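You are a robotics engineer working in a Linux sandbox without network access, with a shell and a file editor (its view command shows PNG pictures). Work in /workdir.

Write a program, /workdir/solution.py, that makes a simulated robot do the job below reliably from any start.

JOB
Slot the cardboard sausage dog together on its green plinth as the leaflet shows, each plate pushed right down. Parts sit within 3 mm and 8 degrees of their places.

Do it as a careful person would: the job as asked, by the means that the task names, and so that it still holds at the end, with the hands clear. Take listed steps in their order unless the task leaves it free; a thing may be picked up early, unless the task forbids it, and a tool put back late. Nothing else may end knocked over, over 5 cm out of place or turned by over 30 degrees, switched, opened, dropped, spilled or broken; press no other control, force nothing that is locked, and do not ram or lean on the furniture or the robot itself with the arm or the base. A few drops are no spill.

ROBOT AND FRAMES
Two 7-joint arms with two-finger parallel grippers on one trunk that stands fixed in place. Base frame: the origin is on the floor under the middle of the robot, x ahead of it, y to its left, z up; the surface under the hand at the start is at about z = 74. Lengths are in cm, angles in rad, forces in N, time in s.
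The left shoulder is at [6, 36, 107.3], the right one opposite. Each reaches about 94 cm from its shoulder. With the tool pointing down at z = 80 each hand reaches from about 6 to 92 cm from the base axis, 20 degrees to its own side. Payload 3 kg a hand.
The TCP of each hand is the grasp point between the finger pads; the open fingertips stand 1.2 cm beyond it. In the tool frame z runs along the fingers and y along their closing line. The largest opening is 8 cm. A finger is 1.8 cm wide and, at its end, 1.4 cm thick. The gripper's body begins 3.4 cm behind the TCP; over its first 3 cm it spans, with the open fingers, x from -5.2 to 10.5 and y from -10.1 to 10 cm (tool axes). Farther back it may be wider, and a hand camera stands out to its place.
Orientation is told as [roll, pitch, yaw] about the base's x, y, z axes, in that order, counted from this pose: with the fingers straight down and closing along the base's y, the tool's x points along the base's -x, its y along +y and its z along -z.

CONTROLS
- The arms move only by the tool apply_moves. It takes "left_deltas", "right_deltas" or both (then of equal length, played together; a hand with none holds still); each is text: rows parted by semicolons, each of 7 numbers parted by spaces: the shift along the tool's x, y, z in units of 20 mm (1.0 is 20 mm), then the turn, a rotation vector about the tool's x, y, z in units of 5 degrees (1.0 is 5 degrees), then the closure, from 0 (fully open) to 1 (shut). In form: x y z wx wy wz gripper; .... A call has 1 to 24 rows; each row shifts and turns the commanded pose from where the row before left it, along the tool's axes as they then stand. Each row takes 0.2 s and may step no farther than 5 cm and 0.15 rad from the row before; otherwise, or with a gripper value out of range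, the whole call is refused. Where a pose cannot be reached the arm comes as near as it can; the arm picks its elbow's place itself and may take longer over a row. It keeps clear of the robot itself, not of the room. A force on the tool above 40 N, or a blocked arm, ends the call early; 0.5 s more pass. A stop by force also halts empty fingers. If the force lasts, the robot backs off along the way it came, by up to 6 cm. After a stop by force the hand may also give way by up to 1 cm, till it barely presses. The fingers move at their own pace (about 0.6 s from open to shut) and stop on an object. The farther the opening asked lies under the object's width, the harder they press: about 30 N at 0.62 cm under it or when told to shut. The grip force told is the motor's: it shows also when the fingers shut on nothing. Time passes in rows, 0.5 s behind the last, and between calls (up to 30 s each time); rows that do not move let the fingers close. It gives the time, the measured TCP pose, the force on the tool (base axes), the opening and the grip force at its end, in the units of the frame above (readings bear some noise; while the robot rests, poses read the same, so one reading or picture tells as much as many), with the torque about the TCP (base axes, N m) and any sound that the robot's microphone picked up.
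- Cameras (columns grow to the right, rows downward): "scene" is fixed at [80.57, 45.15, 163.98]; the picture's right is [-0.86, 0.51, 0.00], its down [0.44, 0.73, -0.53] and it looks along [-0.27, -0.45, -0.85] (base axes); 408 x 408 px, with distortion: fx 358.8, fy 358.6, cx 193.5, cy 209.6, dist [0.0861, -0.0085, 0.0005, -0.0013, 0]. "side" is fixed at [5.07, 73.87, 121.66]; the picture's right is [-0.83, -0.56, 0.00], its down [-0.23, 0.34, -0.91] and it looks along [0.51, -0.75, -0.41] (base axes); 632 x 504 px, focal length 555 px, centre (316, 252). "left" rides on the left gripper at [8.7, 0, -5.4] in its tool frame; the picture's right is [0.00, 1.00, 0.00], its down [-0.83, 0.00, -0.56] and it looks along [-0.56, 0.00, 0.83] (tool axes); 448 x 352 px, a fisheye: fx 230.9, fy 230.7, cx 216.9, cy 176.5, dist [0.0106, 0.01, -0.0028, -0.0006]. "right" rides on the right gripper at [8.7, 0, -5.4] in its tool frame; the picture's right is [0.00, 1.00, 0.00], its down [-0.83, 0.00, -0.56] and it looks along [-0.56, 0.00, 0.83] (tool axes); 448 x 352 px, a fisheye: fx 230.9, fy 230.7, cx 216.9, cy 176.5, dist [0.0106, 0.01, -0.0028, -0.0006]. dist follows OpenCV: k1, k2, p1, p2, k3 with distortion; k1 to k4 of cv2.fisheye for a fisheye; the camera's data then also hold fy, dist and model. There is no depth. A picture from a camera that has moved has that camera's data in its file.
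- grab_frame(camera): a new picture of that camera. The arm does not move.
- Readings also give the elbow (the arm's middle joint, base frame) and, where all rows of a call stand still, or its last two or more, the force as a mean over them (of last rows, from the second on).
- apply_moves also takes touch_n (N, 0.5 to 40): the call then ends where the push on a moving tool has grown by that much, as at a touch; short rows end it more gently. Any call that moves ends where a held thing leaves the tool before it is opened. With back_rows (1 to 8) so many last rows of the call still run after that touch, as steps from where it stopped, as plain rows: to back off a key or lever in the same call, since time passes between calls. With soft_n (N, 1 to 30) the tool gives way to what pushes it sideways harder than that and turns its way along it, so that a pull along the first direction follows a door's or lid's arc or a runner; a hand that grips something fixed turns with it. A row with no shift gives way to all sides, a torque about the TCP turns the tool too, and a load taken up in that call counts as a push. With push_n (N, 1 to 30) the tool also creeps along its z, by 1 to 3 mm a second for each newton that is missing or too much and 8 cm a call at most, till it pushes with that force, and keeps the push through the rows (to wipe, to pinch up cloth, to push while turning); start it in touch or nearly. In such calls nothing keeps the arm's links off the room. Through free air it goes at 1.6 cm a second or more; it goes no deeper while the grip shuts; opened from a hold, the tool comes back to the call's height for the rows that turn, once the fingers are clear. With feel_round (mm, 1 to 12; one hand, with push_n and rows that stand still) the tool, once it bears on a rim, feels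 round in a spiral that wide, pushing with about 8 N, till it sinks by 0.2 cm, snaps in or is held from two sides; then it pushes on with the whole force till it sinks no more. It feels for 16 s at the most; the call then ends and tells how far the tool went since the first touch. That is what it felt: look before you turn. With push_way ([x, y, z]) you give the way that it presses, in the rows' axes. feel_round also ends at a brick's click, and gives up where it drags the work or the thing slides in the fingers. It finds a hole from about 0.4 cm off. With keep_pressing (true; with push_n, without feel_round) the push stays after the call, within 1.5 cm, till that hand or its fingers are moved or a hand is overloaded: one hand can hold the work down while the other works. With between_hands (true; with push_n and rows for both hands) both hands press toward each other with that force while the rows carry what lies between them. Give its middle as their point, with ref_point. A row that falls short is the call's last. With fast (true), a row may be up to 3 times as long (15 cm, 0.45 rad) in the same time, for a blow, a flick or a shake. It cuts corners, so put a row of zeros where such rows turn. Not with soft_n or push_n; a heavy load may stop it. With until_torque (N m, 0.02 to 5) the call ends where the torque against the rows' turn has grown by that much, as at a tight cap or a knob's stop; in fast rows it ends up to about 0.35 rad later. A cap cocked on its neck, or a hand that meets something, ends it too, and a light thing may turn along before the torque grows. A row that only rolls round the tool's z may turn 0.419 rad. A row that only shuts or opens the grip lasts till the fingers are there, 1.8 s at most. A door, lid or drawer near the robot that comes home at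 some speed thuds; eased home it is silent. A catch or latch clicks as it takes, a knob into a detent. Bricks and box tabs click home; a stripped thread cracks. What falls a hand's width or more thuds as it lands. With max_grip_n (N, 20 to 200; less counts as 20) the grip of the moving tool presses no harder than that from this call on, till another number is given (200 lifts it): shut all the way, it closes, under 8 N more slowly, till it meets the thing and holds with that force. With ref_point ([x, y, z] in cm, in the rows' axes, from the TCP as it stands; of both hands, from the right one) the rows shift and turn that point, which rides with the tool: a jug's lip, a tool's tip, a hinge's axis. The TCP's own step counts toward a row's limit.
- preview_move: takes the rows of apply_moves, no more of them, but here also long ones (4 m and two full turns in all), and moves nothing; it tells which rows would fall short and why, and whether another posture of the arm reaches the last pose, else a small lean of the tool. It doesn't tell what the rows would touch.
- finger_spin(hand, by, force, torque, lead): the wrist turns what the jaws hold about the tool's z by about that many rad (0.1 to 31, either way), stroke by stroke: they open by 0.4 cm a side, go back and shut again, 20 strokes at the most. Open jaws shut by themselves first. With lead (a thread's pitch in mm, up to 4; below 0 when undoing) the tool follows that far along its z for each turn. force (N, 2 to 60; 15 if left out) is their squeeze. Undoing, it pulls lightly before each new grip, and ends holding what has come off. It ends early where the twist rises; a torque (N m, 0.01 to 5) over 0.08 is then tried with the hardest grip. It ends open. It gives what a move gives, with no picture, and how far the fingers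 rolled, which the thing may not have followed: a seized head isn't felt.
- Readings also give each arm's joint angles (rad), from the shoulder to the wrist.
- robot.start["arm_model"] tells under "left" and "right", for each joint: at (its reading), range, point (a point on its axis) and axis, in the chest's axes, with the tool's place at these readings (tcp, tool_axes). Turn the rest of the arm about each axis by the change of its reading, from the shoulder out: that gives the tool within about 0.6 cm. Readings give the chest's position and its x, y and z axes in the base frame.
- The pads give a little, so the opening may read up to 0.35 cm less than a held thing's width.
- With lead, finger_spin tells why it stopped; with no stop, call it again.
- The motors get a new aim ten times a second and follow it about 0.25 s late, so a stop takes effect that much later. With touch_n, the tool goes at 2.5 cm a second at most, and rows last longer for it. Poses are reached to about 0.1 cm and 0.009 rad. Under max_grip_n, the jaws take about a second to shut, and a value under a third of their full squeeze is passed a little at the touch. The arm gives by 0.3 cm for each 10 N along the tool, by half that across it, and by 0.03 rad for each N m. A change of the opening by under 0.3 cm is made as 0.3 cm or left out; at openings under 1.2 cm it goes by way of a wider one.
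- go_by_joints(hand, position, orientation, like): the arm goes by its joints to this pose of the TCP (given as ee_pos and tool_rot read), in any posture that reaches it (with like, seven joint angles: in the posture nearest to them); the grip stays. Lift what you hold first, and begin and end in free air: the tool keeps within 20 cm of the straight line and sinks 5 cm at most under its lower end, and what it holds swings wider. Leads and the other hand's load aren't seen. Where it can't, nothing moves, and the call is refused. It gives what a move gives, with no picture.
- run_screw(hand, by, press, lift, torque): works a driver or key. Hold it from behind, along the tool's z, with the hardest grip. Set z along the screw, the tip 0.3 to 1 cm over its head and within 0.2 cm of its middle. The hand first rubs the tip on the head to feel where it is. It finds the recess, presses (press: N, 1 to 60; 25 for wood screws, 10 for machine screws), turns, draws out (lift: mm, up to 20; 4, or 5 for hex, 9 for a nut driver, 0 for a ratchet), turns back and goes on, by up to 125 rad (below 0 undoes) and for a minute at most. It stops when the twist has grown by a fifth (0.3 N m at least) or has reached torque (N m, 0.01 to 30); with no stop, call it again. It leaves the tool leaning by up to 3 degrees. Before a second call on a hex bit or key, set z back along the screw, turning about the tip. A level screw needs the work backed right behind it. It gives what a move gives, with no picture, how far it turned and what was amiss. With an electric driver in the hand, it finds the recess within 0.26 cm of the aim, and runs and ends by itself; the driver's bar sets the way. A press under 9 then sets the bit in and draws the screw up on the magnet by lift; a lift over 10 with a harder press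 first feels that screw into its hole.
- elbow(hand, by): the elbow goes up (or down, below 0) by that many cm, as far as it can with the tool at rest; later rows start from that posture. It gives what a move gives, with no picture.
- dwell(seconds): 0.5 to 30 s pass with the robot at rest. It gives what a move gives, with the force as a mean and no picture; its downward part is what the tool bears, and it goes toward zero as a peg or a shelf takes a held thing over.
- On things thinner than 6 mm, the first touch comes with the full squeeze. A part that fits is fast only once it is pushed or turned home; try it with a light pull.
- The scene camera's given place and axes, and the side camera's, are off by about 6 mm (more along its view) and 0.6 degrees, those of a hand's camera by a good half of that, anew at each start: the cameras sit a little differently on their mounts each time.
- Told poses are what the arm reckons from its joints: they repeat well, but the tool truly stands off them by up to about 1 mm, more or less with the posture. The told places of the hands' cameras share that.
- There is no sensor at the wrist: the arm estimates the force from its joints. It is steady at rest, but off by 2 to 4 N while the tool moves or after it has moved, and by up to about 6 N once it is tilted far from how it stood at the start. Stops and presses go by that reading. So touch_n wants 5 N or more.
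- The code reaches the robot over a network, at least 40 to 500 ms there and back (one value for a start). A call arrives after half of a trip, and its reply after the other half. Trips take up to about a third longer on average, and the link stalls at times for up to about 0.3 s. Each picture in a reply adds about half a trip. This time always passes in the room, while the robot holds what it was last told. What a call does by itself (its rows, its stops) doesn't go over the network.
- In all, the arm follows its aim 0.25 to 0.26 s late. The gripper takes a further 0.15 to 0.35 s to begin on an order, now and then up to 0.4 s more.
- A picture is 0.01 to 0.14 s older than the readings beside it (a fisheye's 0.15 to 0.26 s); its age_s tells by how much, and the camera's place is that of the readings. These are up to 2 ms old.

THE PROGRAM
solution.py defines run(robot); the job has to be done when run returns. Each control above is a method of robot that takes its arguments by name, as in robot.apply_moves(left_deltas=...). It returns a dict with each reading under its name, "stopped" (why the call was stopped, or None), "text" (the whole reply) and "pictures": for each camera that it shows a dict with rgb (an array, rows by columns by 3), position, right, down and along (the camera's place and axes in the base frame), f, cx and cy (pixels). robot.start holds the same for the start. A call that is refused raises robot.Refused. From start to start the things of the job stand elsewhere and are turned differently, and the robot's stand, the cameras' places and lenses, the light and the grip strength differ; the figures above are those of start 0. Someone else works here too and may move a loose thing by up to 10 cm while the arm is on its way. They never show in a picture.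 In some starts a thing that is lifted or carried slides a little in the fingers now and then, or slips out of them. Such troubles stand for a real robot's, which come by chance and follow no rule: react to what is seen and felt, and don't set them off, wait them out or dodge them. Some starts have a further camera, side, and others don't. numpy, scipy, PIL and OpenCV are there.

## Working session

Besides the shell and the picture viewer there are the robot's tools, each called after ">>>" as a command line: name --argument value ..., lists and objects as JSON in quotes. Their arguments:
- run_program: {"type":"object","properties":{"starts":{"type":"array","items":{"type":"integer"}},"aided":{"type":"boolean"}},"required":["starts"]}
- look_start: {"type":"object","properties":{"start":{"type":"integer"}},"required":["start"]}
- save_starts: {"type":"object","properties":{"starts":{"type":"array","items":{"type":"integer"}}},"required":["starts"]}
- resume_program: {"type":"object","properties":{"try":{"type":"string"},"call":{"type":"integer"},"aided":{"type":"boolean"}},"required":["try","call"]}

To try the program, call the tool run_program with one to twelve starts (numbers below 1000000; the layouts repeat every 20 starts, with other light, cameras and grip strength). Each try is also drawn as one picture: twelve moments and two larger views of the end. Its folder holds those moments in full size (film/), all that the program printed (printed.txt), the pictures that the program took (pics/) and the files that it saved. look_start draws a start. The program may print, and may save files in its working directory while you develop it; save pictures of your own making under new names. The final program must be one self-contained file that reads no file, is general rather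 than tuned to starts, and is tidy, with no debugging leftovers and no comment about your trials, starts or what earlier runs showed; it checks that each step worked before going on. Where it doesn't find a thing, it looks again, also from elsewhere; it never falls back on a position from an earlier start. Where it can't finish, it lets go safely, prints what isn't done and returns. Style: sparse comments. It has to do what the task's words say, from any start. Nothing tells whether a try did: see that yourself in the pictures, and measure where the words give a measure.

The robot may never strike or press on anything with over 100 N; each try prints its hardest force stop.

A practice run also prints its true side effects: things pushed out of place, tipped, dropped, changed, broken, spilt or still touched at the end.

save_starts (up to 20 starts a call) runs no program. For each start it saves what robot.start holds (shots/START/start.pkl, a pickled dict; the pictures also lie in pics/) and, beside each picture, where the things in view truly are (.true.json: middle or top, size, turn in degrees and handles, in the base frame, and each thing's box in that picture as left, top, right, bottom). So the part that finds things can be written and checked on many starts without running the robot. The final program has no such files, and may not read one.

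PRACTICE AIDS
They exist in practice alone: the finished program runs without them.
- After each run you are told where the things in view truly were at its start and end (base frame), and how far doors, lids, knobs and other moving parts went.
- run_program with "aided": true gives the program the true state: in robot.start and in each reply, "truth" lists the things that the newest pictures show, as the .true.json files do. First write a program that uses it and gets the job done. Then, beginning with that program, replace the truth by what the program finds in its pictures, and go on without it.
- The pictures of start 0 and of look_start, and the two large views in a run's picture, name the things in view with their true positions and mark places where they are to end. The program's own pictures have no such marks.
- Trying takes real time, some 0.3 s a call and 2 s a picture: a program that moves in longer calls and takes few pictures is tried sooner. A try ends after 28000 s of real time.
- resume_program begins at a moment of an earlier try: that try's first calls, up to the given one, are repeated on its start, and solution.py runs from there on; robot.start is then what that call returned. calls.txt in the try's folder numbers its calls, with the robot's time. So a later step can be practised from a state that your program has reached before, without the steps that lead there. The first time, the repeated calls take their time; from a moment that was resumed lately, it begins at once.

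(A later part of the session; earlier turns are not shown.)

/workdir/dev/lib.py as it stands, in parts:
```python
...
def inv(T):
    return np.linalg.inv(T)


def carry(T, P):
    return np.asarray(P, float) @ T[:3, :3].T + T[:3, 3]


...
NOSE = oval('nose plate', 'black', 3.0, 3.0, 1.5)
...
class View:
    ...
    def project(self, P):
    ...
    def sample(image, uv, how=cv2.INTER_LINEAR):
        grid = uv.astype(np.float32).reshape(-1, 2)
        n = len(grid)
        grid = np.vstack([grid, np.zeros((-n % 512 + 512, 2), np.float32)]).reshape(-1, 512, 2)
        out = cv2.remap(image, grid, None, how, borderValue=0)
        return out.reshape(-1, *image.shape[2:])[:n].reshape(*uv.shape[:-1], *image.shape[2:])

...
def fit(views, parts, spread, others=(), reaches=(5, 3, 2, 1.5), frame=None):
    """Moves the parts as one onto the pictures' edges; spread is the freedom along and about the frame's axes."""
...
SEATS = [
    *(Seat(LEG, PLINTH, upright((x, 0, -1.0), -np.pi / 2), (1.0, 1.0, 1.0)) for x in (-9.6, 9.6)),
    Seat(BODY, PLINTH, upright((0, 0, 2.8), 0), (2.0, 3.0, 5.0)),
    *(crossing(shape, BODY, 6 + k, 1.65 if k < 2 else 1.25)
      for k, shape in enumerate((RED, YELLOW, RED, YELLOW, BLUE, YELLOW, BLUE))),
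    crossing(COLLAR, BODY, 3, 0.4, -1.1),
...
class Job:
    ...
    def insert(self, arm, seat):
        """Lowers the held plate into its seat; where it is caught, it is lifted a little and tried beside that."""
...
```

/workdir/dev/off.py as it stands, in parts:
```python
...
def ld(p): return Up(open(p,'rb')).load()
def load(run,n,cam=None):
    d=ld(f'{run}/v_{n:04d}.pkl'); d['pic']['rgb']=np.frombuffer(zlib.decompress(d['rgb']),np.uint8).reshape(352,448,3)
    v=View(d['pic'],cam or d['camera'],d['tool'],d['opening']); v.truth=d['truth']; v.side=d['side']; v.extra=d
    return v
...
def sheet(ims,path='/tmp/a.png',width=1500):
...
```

```bash
cd /workdir; cut -c1-190 runs/016_start1/log.txt | grep -v checkpoint | sed 's/array//g' | head -130
```

```text
[18 24s] cal 0.98 [-0.35  0.21 -0.16  0.    0.    0.  ] [63.17  3.29 76.02]
[18 24s]   true-est plinth [ 0.03  0.01 -0.02] dyaw 0.4 tilt 0
[33 47s] cal 0.99 [ 0.15 -0.28  0.45  0.    0.01  0.01] [63.19  3.32 76.01]
[33 47s]   true-est plinth [ 0.01 -0.02 -0.01] dyaw 0.4 tilt 0
[34 51s] 16 parts []
[38 62s] take left leg plate 0.95 [-0.05  0.18 -0.38] [ 1.56 -1.81  0.02]
[38 62s]   true-est leg plate [-0.04 -0.   -0.05] dyaw 0.6 tilt 0
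[49 82s]   measure plinth 0.98 [ 0.04  0.02 -0.02] [0.   0.02 0.25]
[49 82s]   true-est plinth [-0.01  0.02  0.01] dyaw 0.1 tilt 0
[55 89s]     settled (4, ([0.05, 0.05, 0.01]), ([-0.,  0., -0.]))
[55 89s]     held true-est [ 0.02  0.04 -0.09] tilt 0 minus host [ 0.03  0.02 -0.1 ]
[56 90s]     sink 0.09 of 0.0 (1.0, 1.0, 1.0) [-0.2 -0.2  0.1] stopped in row 4 (left hand): the force on the tool changed by as much as was asked; the commanded pose now lies on the row's l
[56 90s] room 4.9 -1.0 0.0 5.9
[60 99s]   measure plinth 0.98 [-0.04 -0.06 -0.04] [0.   0.02 0.11]
[60 99s]   true-est plinth [ 0.05 -0.03  0.04] dyaw 0.0 tilt 0
[61 101s]     settled (0, ([ 0.  , -0.02,  0.  ]), ([ 0.  , -0.  ,  0.01]))
[61 101s]     held true-est [-0.05 -0.02 -0.05] tilt 0 minus host [-0.1   0.   -0.09]
[62 103s]     sink 0.12 of 0.0 (1.0, 1.0, 1.0) [-0.2 -0.1 -0.2] stopped in row 4 (left hand): the force on the tool changed by as much as was asked; the commanded pose now lies on the row's 
[65 107s]   final leg plate [-0.06 -0.01  0.04] dyaw 0.0 tilt 0
[70 117s] take right leg plate 0.98 [0.03 0.07 0.21] [-1.16 -1.63  0.11]
[70 117s]   true-est leg plate [ 0.07 -0.02 -0.07] dyaw 0.6 tilt 0
[78 134s]   measure plinth 0.97 [-0.06 -0.04  0.05] [-0.01 -0.06 -0.01]
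[78 134s]   true-est plinth [ 0.09 -0.09 -0.01] dyaw 0.0 tilt 0
[81 137s]     settled (2, ([ 0.02, -0.02, -0.06]), ([-0.,  0.,  0.]))
[81 137s]     held true-est [ 0.02 -0.02 -0.06] tilt 0 minus host [-0.07  0.06 -0.05]
[82 138s]     sink 1.06 of 0.0 (1.0, 1.0, 1.0) [ 1.3 -0.1  1.9] stopped in row 3 (right hand): the force on the tool changed by as much as was asked; the commanded pose now lies on the row's
[84 140s]     settled (0, ([-0.01, -0.01, -0.03]), ([-0.  ,  0.  , -0.01]))
[84 140s]     held true-est [ 0.01 -0.02 -0.09] tilt 0 minus host [-0.08  0.06 -0.08]
[85 142s]     sink 1.06 of 0.0 (1.0, 1.0, 1.0) [ 0.5 -0.2  1.3] stopped in row 3 (right hand): the force on the tool changed by as much as was asked; the commanded pose now lies on the row's
[92 148s]     settled (4, ([ 0.08, -0.03, -0.05]), ([ 0., -0., -0.]))
[92 148s]     held true-est [-0.05 -0.02 -0.08] tilt 0 minus host [-0.14  0.06 -0.07]
[93 150s]     sink 0.08 of 0.0 (1.0, 1.0, 1.0) [0.3 0.  2.1] stopped in row 5 (right hand): the force on the tool changed by as much as was asked; the commanded pose now lies on the row's li
[96 154s]   final leg plate [0.19 0.   0.  ] dyaw 0.0 tilt 0
[101 163s] take left body plate 0.93 [-0.01 -0.01 -0.03] [ 0.11  0.06 -0.08]
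[101 163s]   true-est body plate [ 0.06 -0.06 -0.01] dyaw 0.3 tilt 0
[108 178s]   measure plinth 0.98 [0.09 0.07 0.  ] [0.01 0.03 0.05]
[108 178s]   true-est plinth [ 0.03  0.01 -0.01] dyaw -0.0 tilt 0
[110 181s]     settled (1, ([0.02, 0.01, 0.05]), ([-0.,  0., -0.]))
[110 181s]     held true-est [-0.04 -0.06 -0.04] tilt 0 minus host [-0.07 -0.07 -0.03]
[111 184s]     sink 0.01 of 0.0 (2.0, 3.0, 5.0) [-1.6  2.1  5.3] None
[114 189s]   final body plate [-0.04 -0.05  0.  ] dyaw -0.0 tilt 0
[118 197s] take left red rib 0.92 [ 0.03 -0.14  0.05] [ 0.78 -0.41  0.  ]
[118 197s]   true-est red rib [-0.02 -0.05  0.09] dyaw 0.4 tilt 0
[126 215s]   measure body plate 0.95 [-0.03  0.03  0.05] [-0.1   0.25 -0.05]
[126 215s]   true-est body plate [ 0.02 -0.08 -0.03] dyaw -0.3 tilt 0
[130 219s]     settled (3, ([ 0.  , -0.02, -0.05]), ([-0.,  0., -0.]))
[130 219s]     held true-est [0.05 0.06 0.1 ] tilt 0 minus host [0.03 0.14 0.13]
[131 222s]     sink 1.62 of 1.65 (3.25, 2.0, 5.25) [-0.9  1.7  0.2] None
[135 229s]   press red rib -0.06 [-1.9  0.9  6.5] None
[136 230s]   final red rib [ 0.03 -0.01  0.  ] dyaw -0.3 tilt 0
[140 236s] take left yellow rib 0.92 [ 0.07 -0.1   0.03] [ 0.82 -0.14 -0.03]
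[140 236s]   true-est yellow rib [-0.02 -0.03  0.05] dyaw 0.4 tilt 0
[147 253s]   measure body plate 0.94 [-0.03  0.02  0.01] [ 0.02 -0.18  0.02]
[147 253s]   true-est body plate [ 0.02 -0.12 -0.05] dyaw -0.1 tilt 0
[153 260s]     settled (4, ([ 0.  , -0.04, -0.05]), ([-0., -0.,  0.]))
[153 260s]     held true-est [ 0.05  0.03 -0.01] tilt 0 minus host [0.04 0.15 0.03]
[154 262s]     sink 1.61 of 1.65 (2.95, 2.0, 4.95) [-1.7 -0.8  0.3] None
[158 270s]   press yellow rib -0.09 [-0.7  1.1  5.2] None
[159 271s]   final yellow rib [ 0.04 -0.05 -0.01] dyaw -0.1 tilt 0
[164 281s] take right red rib 0.99 [-0.01  0.08  0.01] [ 0.06 -0.35  0.03]
[164 281s]   true-est red rib [ 0.04 -0.07  0.06] dyaw 0.4 tilt 0
[171 297s]   measure body plate 0.91 [-0.01 -0.04 -0.01] [ 0.01  0.17 -0.02]
[171 297s]   true-est body plate [ 0.02 -0.13 -0.01] dyaw -0.3 tilt 0
[177 304s]     settled (4, ([ 0.03, -0.01, -0.01]), ([-0.,  0., -0.]))
[177 304s]     held true-est [-0.06 -0.03  0.09] tilt 1 minus host [-0.08  0.1   0.1 ]
[178 307s]     sink 1.28 of 1.25 (3.25, 2.0, 5.25) [0.4 0.1 2. ] None
[182 313s]   press red rib -0.05 [ 0.8 -0.5  8. ] None
[183 315s]   final red rib [ 0.06 -0.07  0.02] dyaw -0.3 tilt 0
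[187 321s] take right yellow rib 0.97 [0.01 0.06 0.04] [-0.4  -0.16  0.01]
[187 321s]   true-est yellow rib [ 0.04 -0.06  0.06] dyaw 0.6 tilt 0
[194 337s]   measure body plate 0.95 [-0.    0.   -0.03] [ 0.01 -0.02 -0.01]
[194 337s]   true-est body plate [-0.01 -0.13 -0.02] dyaw -0.3 tilt 0
[198 342s]     settled (3, ([-0.01, -0.03, -0.04]), ([-0., -0.,  0.]))
[198 342s]     held true-est [ 0.04 -0.    0.04] tilt 0 minus host [0.05 0.13 0.05]
[199 345s]     sink 1.31 of 1.25 (2.95, 2.0, 4.95) [ 0.3 -0.1  1.6] None
[203 352s]   press yellow rib -0.04 [1.2 0.9 6.5] None
[204 353s]   final yellow rib [0.04 0.03 0.02] dyaw -0.3 tilt 0
[208 359s] take right blue rib 0.98 [0.01 0.09 0.01] [ 0.19 -0.11 -0.02]
[208 359s]   true-est blue rib [0.03 0.   0.04] dyaw 0.4 tilt 0
[219 379s]   measure body plate 0.97 [-0.04  0.   -0.01] [ 0.06 -0.04 -0.03]
[219 379s]   true-est body plate [-0.02 -0.16 -0.02] dyaw -0.2 tilt 0
[225 386s]     settled (4, ([ 0.03, -0.05, -0.06]), ([-0.,  0.,  0.]))
[225 386s]     held true-est [-0.06 -0.04  0.02] tilt 0 minus host [-0.04  0.13  0.04]
[226 389s]     sink 1.26 of 1.25 (2.75, 2.0, 4.75) [1.  0.6 1.2] None
[230 396s]   press blue rib -0.05 [-0.8  0.2  7.6] None
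[231 397s]   final blue rib [ 0.05 -0.01  0.03] dyaw -0.2 tilt 0
[235 403s] take right yellow rib 0.96 [0.   0.02 0.06] [-0.56 -0.64  0.01]
[235 403s]   true-est yellow rib [ 0.06 -0.01  0.04] dyaw 0.7 tilt 0
[246 424s]   measure body plate 0.95 [0.01 0.01 0.  ] [-0.03 -0.04  0.04]
[246 424s]   true-est body plate [-0.02 -0.16 -0.02] dyaw -0.2 tilt 0
[252 430s]     settled (4, ([0.01, 0.05, 0.04]), ([-0.,  0.,  0.]))
[252 430s]     held true-est [-0.07  0.02  0.01] tilt 0 minus host [-0.05  0.17  0.03]
[253 433s]     sink 1.27 of 1.25 (2.95, 2.0, 4.95) [ 0.7 -0.6  1.6] None
[257 440s]   press yellow rib -0.06 [0.5 0.1 6.6] None
[258 441s]   final yellow rib [-0.03 -0.    0.02] dyaw -0.2 tilt 0
[262 447s] take right blue rib 1.0 [0.01 0.03 0.  ] [-0.21 -0.28  0.01]
[262 447s]   true-est blue rib [ 0.01 -0.05  0.08] dyaw 0.3 tilt 0
[273 467s]   measure body plate 0.94 [ 0.02 -0.    0.02] [-0.04  0.02 -0.01]
[273 467s]   true-est body plate [-0.   -0.13 -0.02] dyaw -0.2 tilt 0
[274 469s]     settled (0, ([0.01, 0.01, 0.04]), ([-0.,  0., -0.]))
[274 469s]     held true-est [-0.08  0.02  0.12] tilt 0 minus host [-0.08  0.16  0.14]
[275 472s]     sink 1.17 of 1.25 (2.75, 2.0, 4.75) [ 1.5 -0.4  2.1] None
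[279 479s]   press blue rib -0.06 [0.8 0.9 7.9] None
[280 480s]   final blue rib [0.01 0.02 0.03] dyaw -0.2 tilt 0
[282 486s]   press blue rib -0.05 [0.  0.5 9.2] None
[286 492s] take left collar 0.96 [-0.01  0.01 -0.04] [0.61 1.47 0.01]
[286 492s]   true-est collar [ 0.03 -0.02  0.07] dyaw -0.4 tilt 0
[292 508s]   measure body plate 0.81 [-0.05 -0.   -0.08] [ 0.05 -0.16  0.03]
[292 508s]   true-est body plate [ 0.01 -0.08 -0.01] dyaw -0.0 tilt 0
[298 515s]     settled (4, ([ 0.05, -0.01,  0.07]), ([ 0., -0.,  0.]))
[298 515s]     held true-est [0.04 0.03 0.05] tilt 0 minus host [0.03 0.11 0.07]
[299 518s]     sink 0.53 of 0.4 (3.45, 2.1699999999999995, 5.620000000000001) [-0.9  0.7 -0.1] None
[303 525s]   press collar -0.01 [-2.4  1.   6.7] None
[304 526s]   final collar [ 0.06 -0.    0.09] dyaw -0.0 tilt 0
[308 532s] take left head plate 0.94 [0.01 0.04 0.02] [ 0.96  0.42 -0.02]
[308 532s]   true-est head plate [-0.01 -0.    0.07] dyaw 0.3 tilt 0
[314 548s]   measure body plate 0.82 [ 0.06  0.03 -0.04] [-0.06 -0.01 -0.02]
[314 548s]   true-est body plate [ 0.07 -0.01 -0.04] dyaw -0.0 tilt 0
[316 550s]     settled (1, ([ 0.02, -0.01, -0.08]), ([-0.,  0., -0.]))
[316 550s]     held true-est [0.09 0.05 0.1 ] tilt 0 minus host [0.02 0.06 0.14]
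[317 553s]     sink 1.89 of 1.85 (2.2, 2.6100000000000003, 4.810000000000001) [-0.7 -0.1  0.3] None
[321 560s]   press head plate -0.09 [-0.3  0.2  5.4] None
[322 562s]   final head plate [ 0.06  0.06 -0.01] dyaw -0.0 tilt 0
[326 567s] take left muzzle plate 0.88 [ 0.02 -0.03 -0.07] [ 0.39  0.27 -0.01]
[326 567s]   true-est muzzle plate [0.08 0.04 0.07] dyaw -0.3 tilt 0
[337 588s]   measure body plate 0.76 [-0.01 -0.04  0.02] [ 0.08 -0.12 -0.01]
[337 588s]   true-est body plate [ 0.09 -0.02 -0.  ] dyaw 0.1 tilt 0
[343 595s]     settled (4, ([ 0.  , -0.05, -0.02]), ([-0., -0., -0.]))
[343 595s]     held true-est [-0.01 -0.02  0.09] tilt 0 minus host [-0.1   0.01  0.09]
[344 597s]     sink 0.46 of 0.4 (2.05, 1.33, 3.379999999999999) [-0.6  0.7  0.1] None
```

View /workdir/runs/016_start9/film.png

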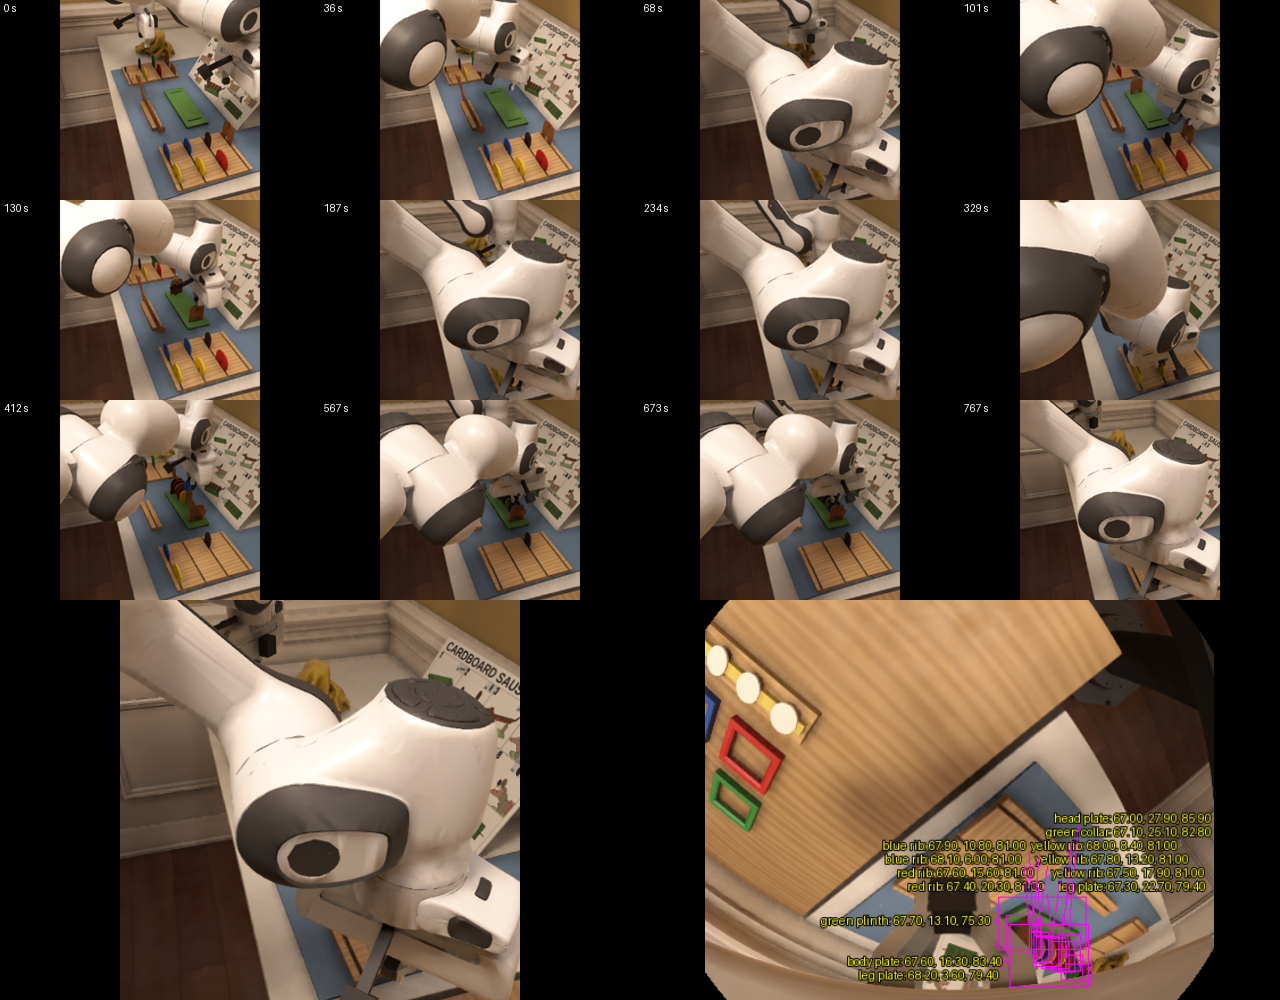

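```bash
cd /workdir && cat > dev/lg.sh <<'E'
#!/bin/bash
# lg.sh run [tail n]
cut -c1-${3:-150} runs/$1/log.txt | grep -v "checkpoint\|'name'" | sed 's/array//g; s/stopped in row.*/STOP/' | tail -n ${2:-30}
E
chmod +x dev/lg.sh; for s in 1 4 6; do echo == $s; dev/lg.sh 016_start$s 24; done; echo == 9;  dev/lg.sh 016_start9 32
```

```text
== 1
[398 686s]   press ear plate -0.15 [1.3 0.1 3.2] None
[399 687s]   final ear plate [ 0.05 -0.05 -0.02] dyaw -0.6 tilt 2
[405 699s] take right ear plate 0.98 [0.   0.04 0.01] [-0.17 -1.81  0.03]
[405 699s]   true-est ear plate [ 6.04 36.14  7.95] dyaw 0.3 tilt 2
[416 718s]   measure holder 0.95 [ 0.14 -0.05  0.1 ] [ 0.    0.   -0.13]
[422 724s]     settled (4, ([-0.01, -0.05,  0.01]), ([ 0., -0.,  0.]))
[423 726s]     sink -0.17 of 0.0 (1.15, 1.15, 1.15) [0.5 0.1 1.7] STOP
[428 734s]   press blue rib -0.05 [-0.1  0.5  8.1] None
[432 740s] take left ear plate 0.97 [-0.05 -0.23  0.02] [-0.08  0.09  0.01]
[432 740s]   true-est ear plate [17.75 10.08  7.82] dyaw 0.4 tilt 2
[441 756s] EXC Trouble('the left arm was stopped: left hand out of reach, approached as far as the arm can') )
    ~~~~~~~~~~~^^^^^^^^^^^
  File "solution.py", line 899, in insert
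    view = self.view_from(arm, raised(self.target(seat) @ inv(part.held), entry + 2.2))
  File "solution.py", line 750, in view_from
    self.travel(arm, goal, rest=1)
    ~~~~~~~~~~~^^^^^^^^^^^^^^^^^^^
  File "solution.py", line 747, in travel
    arm.go(*corners, goal, **options)
    ~~~~~~^^^^^^^^^^^^^^^^^^^^^^^^^^^
  File "solution.py", line 626, in go
    raise Trouble(f'the {self.side} arm was stopped: {self.stop}')
<run_path>.Trouble: the left arm was stopped: left hand out of reach, approached as far as the arm can

== 4
[392 640s]   true-est head plate [-0.02 -0.02  0.1 ] dyaw 0.4 tilt 0
[398 646s]     settled (4, ([ 0.05,  0.06, -0.  ]), ([ 0., -0., -0.]))
[398 646s]     held true-est [0.02 0.03 0.11] tilt 0 minus host [0.04 0.05 0.  ]
[399 648s]     sink 1.19 of 1.15 (3.45, 1.5999999999999996, 5.05) [-0.9 -1.4  0.1] None
[403 655s]   press ear plate -0.08 [-1.2 -1.5  4.9] None
[404 656s]   final ear plate [-0.02 -0.06  0.04] dyaw -0.7 tilt 1
[410 667s] take right ear plate 0.98 [0.03 0.12 0.11] [-0.28  1.68 -0.  ]
[410 667s]   true-est ear plate [ 9.82 36.21  8.08] dyaw -25.2 tilt 2
[421 686s]   measure holder 1.0 [ 0.28 -0.01  0.07] [ 0.   -0.    0.02]
[423 688s]     settled (1, ([ 0.01, -0.02, -0.02]), ([0., 0., 0.]))
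[424 690s]     sink -0.22 of 0.0 (1.15, 1.15, 1.15) [0.3 1.3 0.9] STOP
[429 698s]   press blue rib 0.0 [-1.6  0.7  7.4] None
[430 700s] EXC Trouble('the left arm was stopped: left hand out of reach, approached as far as the arm can') eight_between(arm, *[spot[:3, 3]] * 2) - 
                 ~~~~~~~~~~~~~~^^^^^^^^^^^^^^^^^^^^^^^^^^^^^^^^^^^^^^^^^^^^^^^^^^^^^^^^^^^^^^^^^^^^^^^^^^^^^
  File "solution.py", line 750, in view_from
    self.travel(arm, goal, rest=1)
    ~~~~~~~~~~~^^^^^^^^^^^^^^^^^^^
  File "solution.py", line 747, in travel
    arm.go(*corners, goal, **options)
    ~~~~~~^^^^^^^^^^^^^^^^^^^^^^^^^^^
  File "solution.py", line 626, in go
    raise Trouble(f'the {self.side} arm was stopped: {self.stop}')
<run_path>.Trouble: the left arm was stopped: left hand out of reach, approached as far as the arm can

== 6
[273 432s]   measure body plate 0.91 [-0.03 -0.08  0.  ] [-0.25  0.19  0.07]
[273 432s]   true-est body plate [ 0.07 -0.09  0.05] dyaw -0.3 tilt 0
[279 438s]     settled (4, ([-0.07, -0.06,  0.09]), ([-0., -0.,  0.]))
[279 438s]     held true-est [ 0.01 -0.05  0.13] tilt 0 minus host [-0.06  0.04  0.08]
[280 440s]     sink 1.26 of 1.25 (2.75, 2.0, 4.75) [-0.1  1.1  1.9] None
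[284 447s]   press blue rib -0.01 [-1.7  0.   9.8] None
[285 448s]   final blue rib [-0.05 -0.06  0.09] dyaw -0.3 tilt 0
[287 453s]   press blue rib 0.01 [-2.  -0.6  8.4] None
[291 459s] take left collar 0.96 [-0.02 -0.05  0.04] [0.38 1.69 0.06]
[291 459s]   true-est collar [-0.1   0.05  0.09] dyaw -0.4 tilt 0
[301 479s] EXC Trouble('the left arm was stopped: left hand out of reach, approached as far as the arm can') )
    ~~~~~~~~~~~^^^^^^^^^^^
  File "solution.py", line 899, in insert
    view = self.view_from(arm, raised(self.target(seat) @ inv(part.held), entry + 2.2))
  File "solution.py", line 750, in view_from
    self.travel(arm, goal, rest=1)
    ~~~~~~~~~~~^^^^^^^^^^^^^^^^^^^
  File "solution.py", line 747, in travel
    arm.go(*corners, goal, **options)
    ~~~~~~^^^^^^^^^^^^^^^^^^^^^^^^^^^
  File "solution.py", line 626, in go
    raise Trouble(f'the {self.side} arm was stopped: {self.stop}')
<run_path>.Trouble: the left arm was stopped: left hand out of reach, approached as far as the arm can

== 9
[405 641s]   measure body plate 0.82 [0.   0.   0.03] [-0.09 -0.2   0.06]
[405 641s]   true-est body plate [-0.07  0.12  0.08] dyaw 0.3 tilt 0
[409 645s]     settled (3, ([-0.01, -0.02,  0.06]), ([-0., -0., -0.]))
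[409 645s]     held true-est [-0.07  0.15  0.11] tilt 0 minus host [-0.    0.03  0.02]
[410 646s]     sink 0.25 of 0.35 (1.5, 0.8799999999999999, 2.38) [ 0.6  1.9 -0.7] None
[414 652s]   press nose plate 0.27 [ 0.2  0.4 -0.7] STOP
[415 653s] BAD HEIGHT
[415 653s]   final nose plate [-0.17  0.18  0.33] dyaw 0.3 tilt 0
[419 658s] take left ear plate 0.95 [ 0.01  0.17 -0.24] [-0.51  0.04  0.01]
[419 658s]   true-est ear plate [-0.08  0.1   0.03] dyaw 0.8 tilt 0
[430 676s]   measure head plate 0.93 [0.05 0.   0.04] [-0.67  0.82 -0.83]
[430 676s]   true-est head plate [-0.04  0.18  0.11] dyaw 0.5 tilt 0
[435 681s]     settled (4, ([-0.01, -0.02,  0.01]), ([ 0., -0., -0.]))
[435 681s]     held true-est [-0.07  0.11 -0.  ] tilt 0 minus host [-0.03 -0.07 -0.11]
[436 684s]     sink 1.16 of 1.15 (3.45, 1.5999999999999996, 5.05) [ 0.6 -0.6 -0.3] None
[440 690s]   press ear plate -0.11 [1.6 0.2 5.6] None
[441 691s]   final ear plate [0.07 0.17 0.04] dyaw -0.5 tilt 2
[447 701s] take right ear plate 0.97 [-0.05  0.02  0.1 ] [-0.31 -1.21  0.02]
[447 701s]   true-est ear plate [ 2.22 36.75  7.97] dyaw 0.2 tilt 2
[455 716s]   measure holder 0.95 [ 0.05 -0.03  0.04] [-0.    0.01 -0.43]
[458 719s]     settled (2, ([-0.02,  0.01, -0.03]), ([-0.,  0.,  0.]))
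[459 721s]     sink -0.09 of 0.0 (1.15, 1.15, 1.15) [-0.2 -0.7 -0.3] STOP
[464 728s]   press blue rib 0.03 [ 0.9 -2.7  6.4] None
[468 734s] take left ear plate 0.98 [-0.34 -0.12  0.12] [-0.07 -0.26 -0.03]
[468 734s]   true-est ear plate [16.67 12.48  7.84] dyaw 1.2 tilt 2
[476 748s]   measure head plate 0.74 [ 0.03 -0.    0.02] [-0.01 -0.66  1.16]
[476 748s]   true-est head plate [-0.06  0.26  0.11] dyaw 0.1 tilt 2
[478 750s]     settled (1, ([-0.03,  0.  ,  0.03]), ([-0.,  0., -0.]))
[478 750s]     held true-est [ 3.92  0.42 -5.28] tilt 1 minus host [ 3.99  0.16 -5.39]
[479 753s]     sink 1.17 of 1.15 (3.45, 1.5999999999999996, 5.05) [ 0.4  0.1 -1.4] None
[483 759s]   press ear plate -0.03 [-1.9  0.5  8.2] None
[484 760s]   final ear plate [3.93 0.47 0.15] dyaw 0.2 tilt 0
```

```bash
cd /workdir && for s in 1 4 6 9; do echo == $s; grep -h "sink\|room\|press\|parts\|SOUND" runs/016_start$s/log.txt | sed -E 's/^\[[^]]*\] *//; s/ \(.*//; s/ \[.*//; s/ plate//; s/press //; s/sink /s/; s/ of /\//' | tr '\n' ';'; echo; done; tail -5 runs/016_start6/calls.txt; dev/lg.sh 016_start4 400 | head -48
```

```text
== 1
16 parts;s0.09/0.0;room 4.9 -1.0 0.0 5.9;s0.12/0.0;s1.06/0.0;s1.06/0.0;s0.08/0.0;s0.01/0.0;s1.62/1.65;red rib -0.06;s1.61/1.65;yellow rib -0.09;s1.28/1.25;red rib -0.05;s1.31/1.25;yellow rib -0.04;s1.26/1.25;blue rib -0.05;s1.27/1.25;yellow rib -0.06;s1.17/1.25;blue rib -0.06;blue rib -0.05;s0.53/0.4;collar -0.01;s1.89/1.85;head -0.09;s0.46/0.4;muzzle 0.03;s0.37/0.35;nose 0.0;s1.14/1.15;ear -0.15;s-0.17/0.0;blue rib -0.05;
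== 4
16 parts;s0.11/0.0;room 0.08 -4.0 -16.0 5.82;s0.11/0.0;s-0.01/0.0;s-0.01/0.0;s1.64/1.65;red rib -0.06;s1.7/1.65;yellow rib -0.05;s1.17/1.25;red rib 0.01;s1.24/1.25;yellow rib 0.05;s1.15/1.25;blue rib -0.01;s1.29/1.25;yellow rib -0.01;s1.24/1.25;blue rib -0.03;blue rib -0.02;s0.47/0.4;collar 0.01;s1.82/1.85;head -0.01;s0.44/0.4;muzzle 0.03;s0.36/0.35;nose 0.2;s1.19/1.15;ear -0.08;s-0.22/0.0;blue rib 0.0;
== 6
16 parts;s1.09/0.0;s0.09/0.0;room 7.17 0.0 0.0 7.17;s0.05/0.0;s0.08/0.0;s1.56/1.65;red rib -0.04;s1.69/1.65;yellow rib 0.03;s1.28/1.25;red rib -0.03;s1.26/1.25;yellow rib 0.0;s1.23/1.25;blue rib 0.01;s1.24/1.25;yellow rib -0.02;s1.26/1.25;blue rib -0.01;blue rib 0.01;
== 9
16 parts;s0.19/0.0;room 4.98 -0.75 0.0 5.72;s0.17/0.0;s0.17/0.0;s0.08/0.0;s1.64/1.65;red rib 0.04;s1.61/1.65;yellow rib 0.02;s-0.11/0.0;s1.38/1.25;red rib 0.06;s-0.09/0.0;s1.3/1.25;yellow rib 0.03;s1.25/1.25;blue rib 0.08;s1.29/1.25;yellow rib 0.04;s1.18/1.25;blue rib 0.03;blue rib 0.03;s0.48/0.4;collar 0.08;s1.89/1.85;head 0.05;s0.37/0.4;muzzle 0.11;s0.25/0.35;nose 0.27;s1.16/1.15;ear -0.11;s-0.09/0.0;blue rib 0.03;s1.17/1.15;ear -0.03;
297 466.4 s apply_moves
298 467.3 s apply_moves
299 468.5 s apply_moves
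300 473.9 s apply_moves
301 478.6 s apply_moves
[18 22s] cal 1.0 [ 0.15  0.03  0.48  0.01 -0.    0.01] [61.46  7.36 76.01]
[18 22s]   true-est plinth [ 0.04 -0.06 -0.01] dyaw 0.1 tilt 0
[33 44s] cal 0.99 [-0.26 -0.22 -0.74  0.   -0.01  0.  ] [61.44  7.3  75.92]
[33 44s]   true-est plinth [ 0.06 -0.    0.08] dyaw 0.3 tilt 0
[34 48s] 16 parts []
[38 59s] take left leg plate 0.96 [ 0.01  0.02 -0.02] [0.65 1.01 0.  ]
[38 59s]   true-est leg plate [-0.06 -0.02 -0.06] dyaw -0.5 tilt 0
[49 78s]   measure plinth 0.85 [-0.02  0.1   0.05] [0.01 0.02 0.38]
[49 78s]   true-est plinth [-0.04 -0.    0.03] dyaw -0.1 tilt 0
[50 80s]     settled (0, ([ 0.02,  0.02, -0.06]), ([ 0.  ,  0.  , -0.01]))
[50 80s]     held true-est [ 0.03 -0.03 -0.12] tilt 0 minus host [ 0.07 -0.03 -0.16]
[51 81s]     sink 0.11 of 0.0 (1.0, 1.0, 1.0) [-0.3 -0.1  1.4] STOP
[51 81s] room 0.08 -4.0 -16.0 5.82
[55 90s]   measure plinth 0.89 [0.03 0.11 0.01] [-0.01 -0.01  0.48]
[55 90s]   true-est plinth [-0.02 -0.02  0.03] dyaw -0.6 tilt 0
[61 96s]     settled (4, ([-0.03, -0.1 ,  0.1 ]), ([-0.,  0., -0.]))
[61 96s]     held true-est [ 0.08 -0.03 -0.05] tilt 0 minus host [ 0.11 -0.01 -0.08]
[62 97s]     sink 0.11 of 0.0 (1.0, 1.0, 1.0) [-0.4 -0.8  0.9] STOP
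[65 101s]   final leg plate [0.06 0.01 0.04] dyaw -0.6 tilt 0
[70 110s] take right leg plate 0.98 [-0.    0.09  0.22] [-0.57 -0.32 -0.03]
[70 110s]   true-est leg plate [-0.03  0.07  0.02] dyaw -0.3 tilt 0
[81 129s]   measure plinth 0.97 [ 0.1  -0.12  0.03] [-0.   -0.   -0.33]
[81 129s]   true-est plinth [0.13 0.02 0.  ] dyaw -0.2 tilt 0
[82 131s]     settled (0, ([-0.01,  0.01, -0.02]), ([0., 0., 0.]))
[82 131s]     held true-est [ 0.   -0.01 -0.  ] tilt 0 minus host [-0.13 -0.03 -0.  ]
[83 132s]     sink -0.01 of 0.0 (1.0, 1.0, 1.0) [ 0.3 -0.3  0.5] STOP
[86 137s]   final leg plate [0.1  0.06 0.01] dyaw -0.2 tilt 0
[91 145s] take left body plate 0.96 [0.   0.09 0.02] [-0.27  0.24  0.14]
[91 145s]   true-est body plate [-0.03 -0.07  0.  ] dyaw -0.5 tilt 0
[99 160s]   measure plinth 0.98 [-0.12  0.1   0.02] [0.01 0.01 0.23]
[99 160s]   true-est plinth [-0.01 -0.04 -0.01] dyaw -0.5 tilt 0
[101 163s]     settled (1, ([-0.  ,  0.  ,  0.01]), ([ 0., -0.,  0.]))
[101 163s]     held true-est [-0.06 -0.09  0.01] tilt 0 minus host [-0.05 -0.05  0.02]
[102 167s]     sink -0.01 of 0.0 (2.0, 3.0, 5.0) [ 0.  -0.3  0. ] STOP
[105 171s]   final body plate [-0.08 -0.1   0.  ] dyaw 0.5 tilt 0
[109 179s] take left red rib 0.96 [ 0.03 -0.08  0.01] [ 0.09 -0.66 -0.01]
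[109 179s]   true-est red rib [-0.03 -0.03  0.09] dyaw -0.6 tilt 0
[117 195s]   measure body plate 0.96 [ 0.01 -0.02  0.04] [-0.07  0.22 -0.  ]
[117 195s]   true-est body plate [-0.03 -0.11  0.02] dyaw 0.3 tilt 0
[118 197s]     settled (0, ([-0.01,  0.03,  0.04]), ([-0., -0.,  0.]))
[118 197s]     held true-est [ 0.03 -0.05  0.14] tilt 0 minus host [0.06 0.06 0.12]
[119 200s]     sink 1.64 of 1.65 (3.25, 2.0, 5.25) [-0.9 -0.3  0.4] None
[123 206s]   press red rib -0.06 [-0.7 -0.4  8. ] None
[124 208s]   final red rib [ 0.05 -0.06  0.05] dyaw -0.7 tilt 0
[128 213s] take left yellow rib 0.96 [ 0.   -0.01 -0.01] [-0.   -0.24 -0.04]
[128 213s]   true-est yellow rib [-0.01 -0.08  0.07] dyaw -0.6 tilt 0
[139 232s]   measure body plate 0.94 [-0.02  0.03 -0.01] [ 0.01 -0.06 -0.02]
[139 232s]   true-est body plate [-0.06 -0.13 -0.01] dyaw -0.6 tilt 0
```

```bash
cd /workdir && cat > dev/tr.py <<'E'
import sys; sys.path.insert(0,'/workdir/dev')
from off import *
run,lo,hi=sys.argv[1],int(sys.argv[2]),int(sys.argv[3]); names=sys.argv[4:]
for f in sorted(glob.glob(f'runs/{run}/v_*.pkl')):
    n=int(f[-8:-4])
    if lo<=n<=hi:
        d=ld(f); print(n,d['side'][0],' | '.join(f"{t['name'][:4]} {t['centre']} {t['yaw']:.0f} t{t['tilt']}" for t in d['truth'] if any(k in t['name'] for k in names)))
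E
python3 dev/tr.py 016_start9 380 480 nose muzzle body; python3 dev/tr.py 016_start4 280 430 nose muzzle body leg
```

```text
382 l body [67.6, 16.2, 83.4] -87 t0 | muzz [66.9, 31.1, 90.3] 3 t0 | nose [49.2, 48.4, 76.5] -87 t0
392 l body [67.6, 16.2, 83.4] -87 t0 | muzz [66.8, 31.1, 84.9] 3 t0 | nose [49.2, 48.4, 76.5] -87 t0
394 l body [67.6, 16.2, 83.4] -87 t0 | muzz [66.8, 31.1, 84.9] 3 t0 | nose [49.2, 48.4, 76.5] -87 t0
405 l body [67.6, 16.2, 83.4] -87 t0 | muzz [66.8, 31.1, 84.9] 3 t0 | nose [66.9, 33.5, 88.6] 4 t2
417 l body [67.6, 16.2, 83.4] -87 t0 | muzz [66.8, 31.1, 84.9] 3 t0 | nose [66.7, 33.5, 85.2] 3 t0
419 l body [67.6, 16.2, 83.4] -87 t0 | muzz [66.8, 31.1, 84.9] 3 t0 | nose [66.7, 33.5, 85.2] 3 t0
430 l body [67.6, 16.2, 83.4] -87 t0 | muzz [66.8, 31.1, 84.9] 3 t0 | nose [66.7, 33.5, 85.2] 3 t0
445 r body [67.6, 16.2, 83.4] -87 t0 | muzz [66.8, 31.1, 84.9] 3 t0 | nose [66.7, 33.5, 85.2] 3 t0
447 r body [67.6, 16.2, 83.4] -87 t0 | muzz [66.8, 31.1, 84.9] 3 t0 | nose [66.7, 33.5, 85.2] 3 t0
455 r body [67.6, 16.2, 83.4] -87 t0 | muzz [66.8, 31.1, 84.9] 3 t0 | nose [66.7, 33.5, 85.2] 3 t0
466 l body [67.6, 16.3, 83.4] -87 t0 | muzz [66.8, 31.2, 84.9] 3 t0 | nose [66.7, 33.6, 85.2] 3 t0
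468 l body [67.6, 16.3, 83.4] -87 t0 | muzz [66.8, 31.2, 84.9] 3 t0 | nose [66.7, 33.6, 85.2] 3 t0
476 l body [67.6, 16.3, 83.4] -87 t0 | muzz [66.8, 31.2, 84.9] 3 t0 | nose [66.7, 33.6, 85.2] 3 t0
283 l body [63.1, 6.1, 83.4] -116 t0 | leg  [65.9, 11.9, 79.4] -26 t2 | leg  [57.5, -5.4, 79.4] 154 t2 | muzz [45.9, 28.9, 77.0] -91 t0 | nose [46.0, 37.7, 76.5] -91 t0
285 l body [63.1, 6.1, 83.4] -116 t0 | leg  [65.9, 11.9, 79.4] -26 t2 | leg  [57.5, -5.4, 79.4] 154 t2 | muzz [45.9, 28.9, 77.0] -91 t0 | nose [46.0, 37.7, 76.5] -91 t0
296 l body [63.1, 6.1, 83.4] -116 t0 | leg  [65.9, 11.9, 79.4] -26 t1 | leg  [57.5, -5.4, 79.4] 154 t1 | muzz [45.9, 28.9, 77.0] -91 t0 | nose [46.0, 37.7, 76.5] -91 t0
310 l body [63.1, 6.1, 83.4] -116 t0 | leg  [65.9, 11.9, 79.4] -26 t1 | leg  [57.5, -5.4, 79.4] 154 t1 | muzz [45.9, 28.9, 77.0] -91 t0 | nose [46.0, 37.7, 76.5] -91 t0
312 l body [63.1, 6.1, 83.4] -116 t0 | leg  [65.9, 11.9, 79.4] -26 t1 | leg  [57.5, -5.4, 79.4] 154 t1 | muzz [45.9, 28.9, 77.0] -91 t0 | nose [46.0, 37.7, 76.5] -91 t0
322 l body [63.1, 6.1, 83.4] -116 t0 | leg  [65.9, 11.9, 79.4] -26 t1 | leg  [57.5, -5.4, 79.4] 154 t1 | muzz [45.9, 28.9, 77.0] -91 t0 | nose [46.0, 37.7, 76.5] -91 t0
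336 l body [63.0, 6.1, 83.4] -116 t0 | leg  [65.8, 11.9, 79.4] -26 t1 | leg  [57.5, -5.4, 79.4] 154 t1 | muzz [45.9, 28.9, 77.0] -91 t0 | nose [46.0, 37.7, 76.5] -91 t0
338 l body [63.0, 6.1, 83.4] -116 t1 | leg  [65.8, 11.9, 79.4] -26 t1 | leg  [57.5, -5.4, 79.4] 154 t1 | muzz [45.9, 28.9, 77.0] -91 t0 | nose [46.0, 37.7, 76.5] -91 t0
347 l body [63.0, 6.1, 83.4] -116 t0 | leg  [65.8, 11.9, 79.4] -26 t1 | leg  [57.5, -5.4, 79.4] 154 t1 | muzz [69.4, 19.5, 90.4] -25 t0 | nose [46.0, 37.7, 76.5] -91 t0
357 l body [63.0, 6.1, 83.4] -116 t0 | leg  [65.8, 11.9, 79.4] -26 t1 | leg  [57.5, -5.4, 79.4] 154 t1 | muzz [69.5, 19.5, 84.9] -26 t0 | nose [46.0, 37.7, 76.5] -91 t0
359 l body [63.0, 6.1, 83.4] -116 t1 | leg  [65.8, 11.9, 79.4] -26 t1 | leg  [57.5, -5.4, 79.4] 154 t1 | muzz [69.5, 19.5, 84.9] -26 t1 | nose [46.0, 37.7, 76.5] -91 t0
370 l body [63.0, 6.1, 83.4] -116 t1 | leg  [65.8, 11.9, 79.4] -26 t1 | leg  [57.5, -5.4, 79.4] 154 t1 | muzz [69.5, 19.5, 84.9] -26 t1 | nose [70.6, 21.7, 88.6] -25 t2
384 l body [63.0, 6.0, 83.4] -116 t0 | leg  [65.8, 11.9, 79.4] -26 t0 | leg  [57.5, -5.4, 79.4] 154 t0 | muzz [69.5, 19.4, 84.9] -26 t0 | nose [70.6, 21.6, 85.2] -26 t0
386 l body [63.0, 6.0, 83.4] -116 t0 | leg  [65.8, 11.9, 79.4] -26 t0 | leg  [57.5, -5.4, 79.4] 154 t0 | muzz [69.5, 19.4, 84.9] -26 t0 | nose [70.6, 21.6, 85.2] -26 t0
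392 l body [63.1, 6.0, 83.4] -116 t0 | leg  [65.8, 11.9, 79.4] -26 t0 | leg  [57.5, -5.4, 79.4] 154 t0 | muzz [69.5, 19.5, 84.9] -26 t0 | nose [70.5, 21.6, 85.2] -26 t0
408 r body [63.0, 6.0, 83.4] -116 t0 | leg  [65.8, 11.9, 79.4] -26 t0 | leg  [57.5, -5.4, 79.4] 154 t0 | muzz [69.5, 19.4, 84.9] -26 t0 | nose [70.5, 21.6, 85.2] -26 t0
410 r body [63.0, 6.0, 83.4] -116 t0 | leg  [65.8, 11.9, 79.4] -26 t0 | leg  [57.5, -5.4, 79.4] 154 t0 | muzz [69.5, 19.4, 84.9] -26 t0 | nose [70.5, 21.6, 85.2] -26 t0
421 r body [63.0, 6.0, 83.4] -116 t0 | leg  [65.8, 11.9, 79.4] -26 t0 | leg  [57.5, -5.4, 79.4] 154 t0 | muzz [69.5, 19.4, 84.9] -26 t0 | nose [70.5, 21.6, 85.2] -26 t0
```

View /workdir/runs/016_start4/film.png

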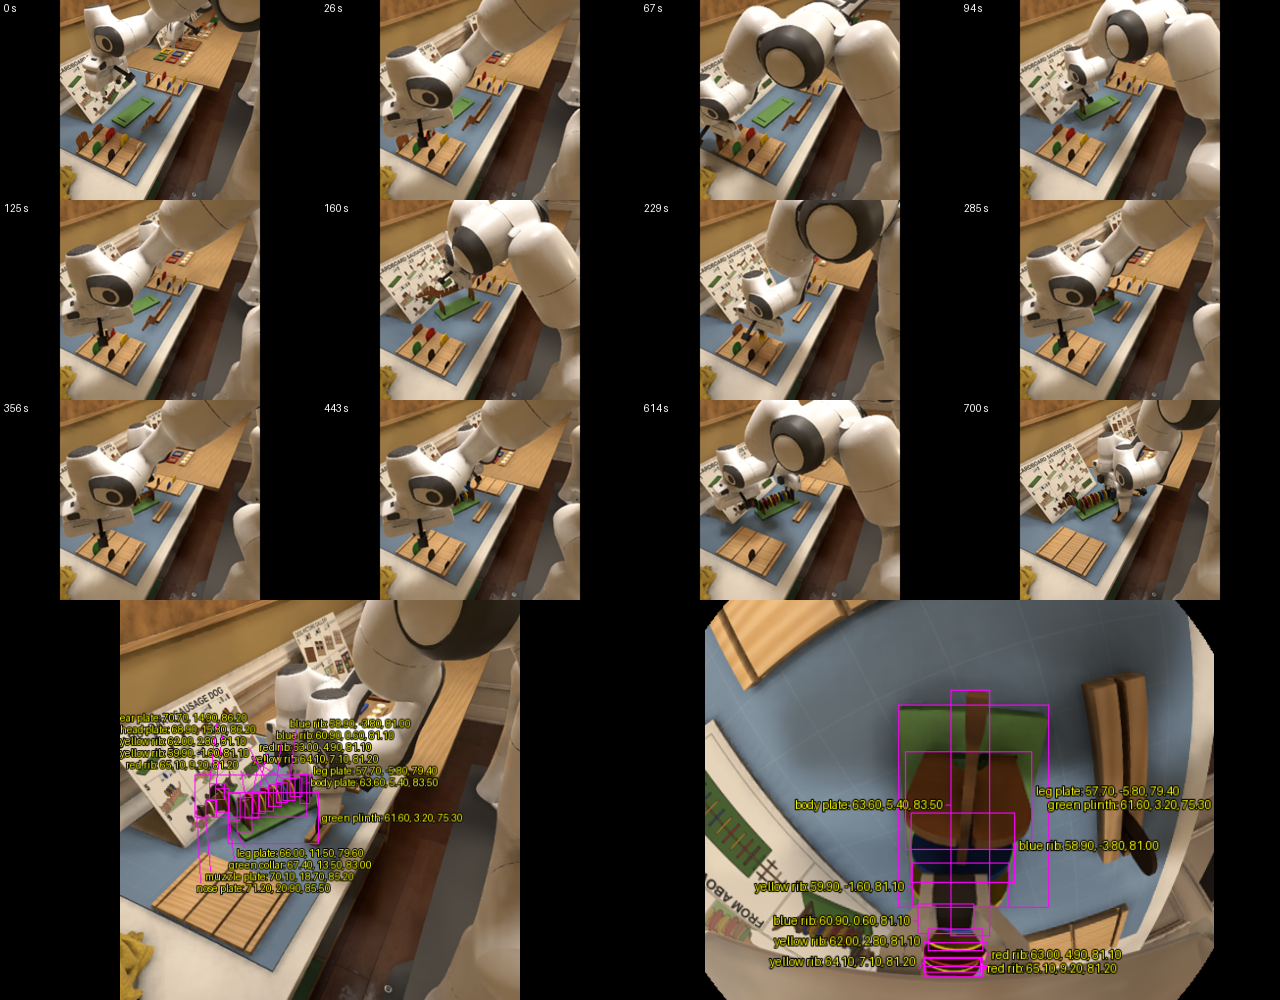

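```bash
cd /workdir && grep -h "final nose\|final muzz\|final coll\|final head\|final ear" runs/016_start*/log.txt; cat > /tmp/h.py <<'E'
import sys; sys.path.insert(0,'dev')
from off import *
def rect(v,T,x0,x1,y0,y1,z=0.2,res=.015,gain=1.5):
    X,Y=np.meshgrid(np.arange(x0,x1,res),np.arange(y1,y0,-res))
    e=carry(inv(T),v.eye)
    im=v.sample(v.rgb,v.project(carry(T,np.stack([X,Y,0*X+z*np.sign(e[2])],-1))),cv2.INTER_CUBIC)
    im=np.clip(255*(np.maximum(im,0)/255*gain)**.6,0,255).astype(np.uint8)
    for y in np.arange(np.ceil(y0*2)/2,y1,.5): cv2.line(im,(0,int((y1-y)/res)),(18 if y%1==0 else 8,int((y1-y)/res)),(255,255,255),1)
    return im
ims=[]
for run,ns,ck in (('016_start9',(392,394),390),('016_start4',(357,359),355)):
    f=sorted(x for x in glob.glob(f'runs/{run}/ck_*') if int(x[-8:-4])<=ck)[-1]; J,_=ld(f)
    p=[p for p in J.waiting if p.shape is NOSE][0]
    vs=[load('runs/'+run,n) for n in ns]
    fit(vs,[p],(.3,.01,.3,.015,.04,.003))
    print(p.p,J.floor)
    for v in vs: ims.append(rect(v,p.T,-2,2,0,3.6))
J,_=ld(sorted(glob.glob('runs/016_start9/ck_*'))[-1]); b=J.dog[SEATS[2]]; n=J.dog[SEATS[13]]
ims.append(rect(load('runs/016_start9',430),n.T,-2.5,2.5,-.5,4))
ims.append(rect(load('runs/016_start9',405),b.T,-22.5,-16,4,8.5))
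ims.append(rect(load('runs/016_start9',382),b.T,-22.5,-16,4,8.5))
sheet(ims,width=1300)
E
python3 /tmp/h.py
```

```text
[304 526s]   final collar [ 0.06 -0.    0.09] dyaw -0.0 tilt 0
[322 562s]   final head plate [ 0.06  0.06 -0.01] dyaw -0.0 tilt 0
[349 605s]   final muzzle plate [-0.01  0.03  0.09] dyaw 0.1 tilt 0
[376 648s]   final nose plate [ 0.03 -0.04  0.26] dyaw 0.0 tilt 0
[399 687s]   final ear plate [ 0.05 -0.05 -0.02] dyaw -0.6 tilt 2
[308 503s]   final collar [-0.09 -0.05  0.12] dyaw -0.6 tilt 0
[334 544s]   final head plate [ 0.06 -0.03  0.09] dyaw 0.4 tilt 0
[355 579s]   final muzzle plate [-0.02 -0.02  0.13] dyaw -0.5 tilt 1
[382 620s]   final nose plate [ 0.02 -0.08  0.33] dyaw -0.5 tilt 0
[404 656s]   final ear plate [-0.02 -0.06  0.04] dyaw -0.7 tilt 1
[340 540s]   final collar [-0.11  0.05  0.14] dyaw -0.7 tilt 0
[367 579s]   final head plate [-0.08  0.11  0.09] dyaw -0.1 tilt 0
[390 616s]   final muzzle plate [-0.14  0.18  0.16] dyaw 0.1 tilt 0
[415 653s]   final nose plate [-0.17  0.18  0.33] dyaw 0.3 tilt 0
[441 691s]   final ear plate [0.07 0.17 0.04] dyaw -0.5 tilt 2
[484 760s]   final ear plate [3.93 0.47 0.15] dyaw 0.2 tilt 0
[49.377 48.288 74.772] 74.48119846112472
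[46.046 37.769 74.858] 74.56304859993801
```

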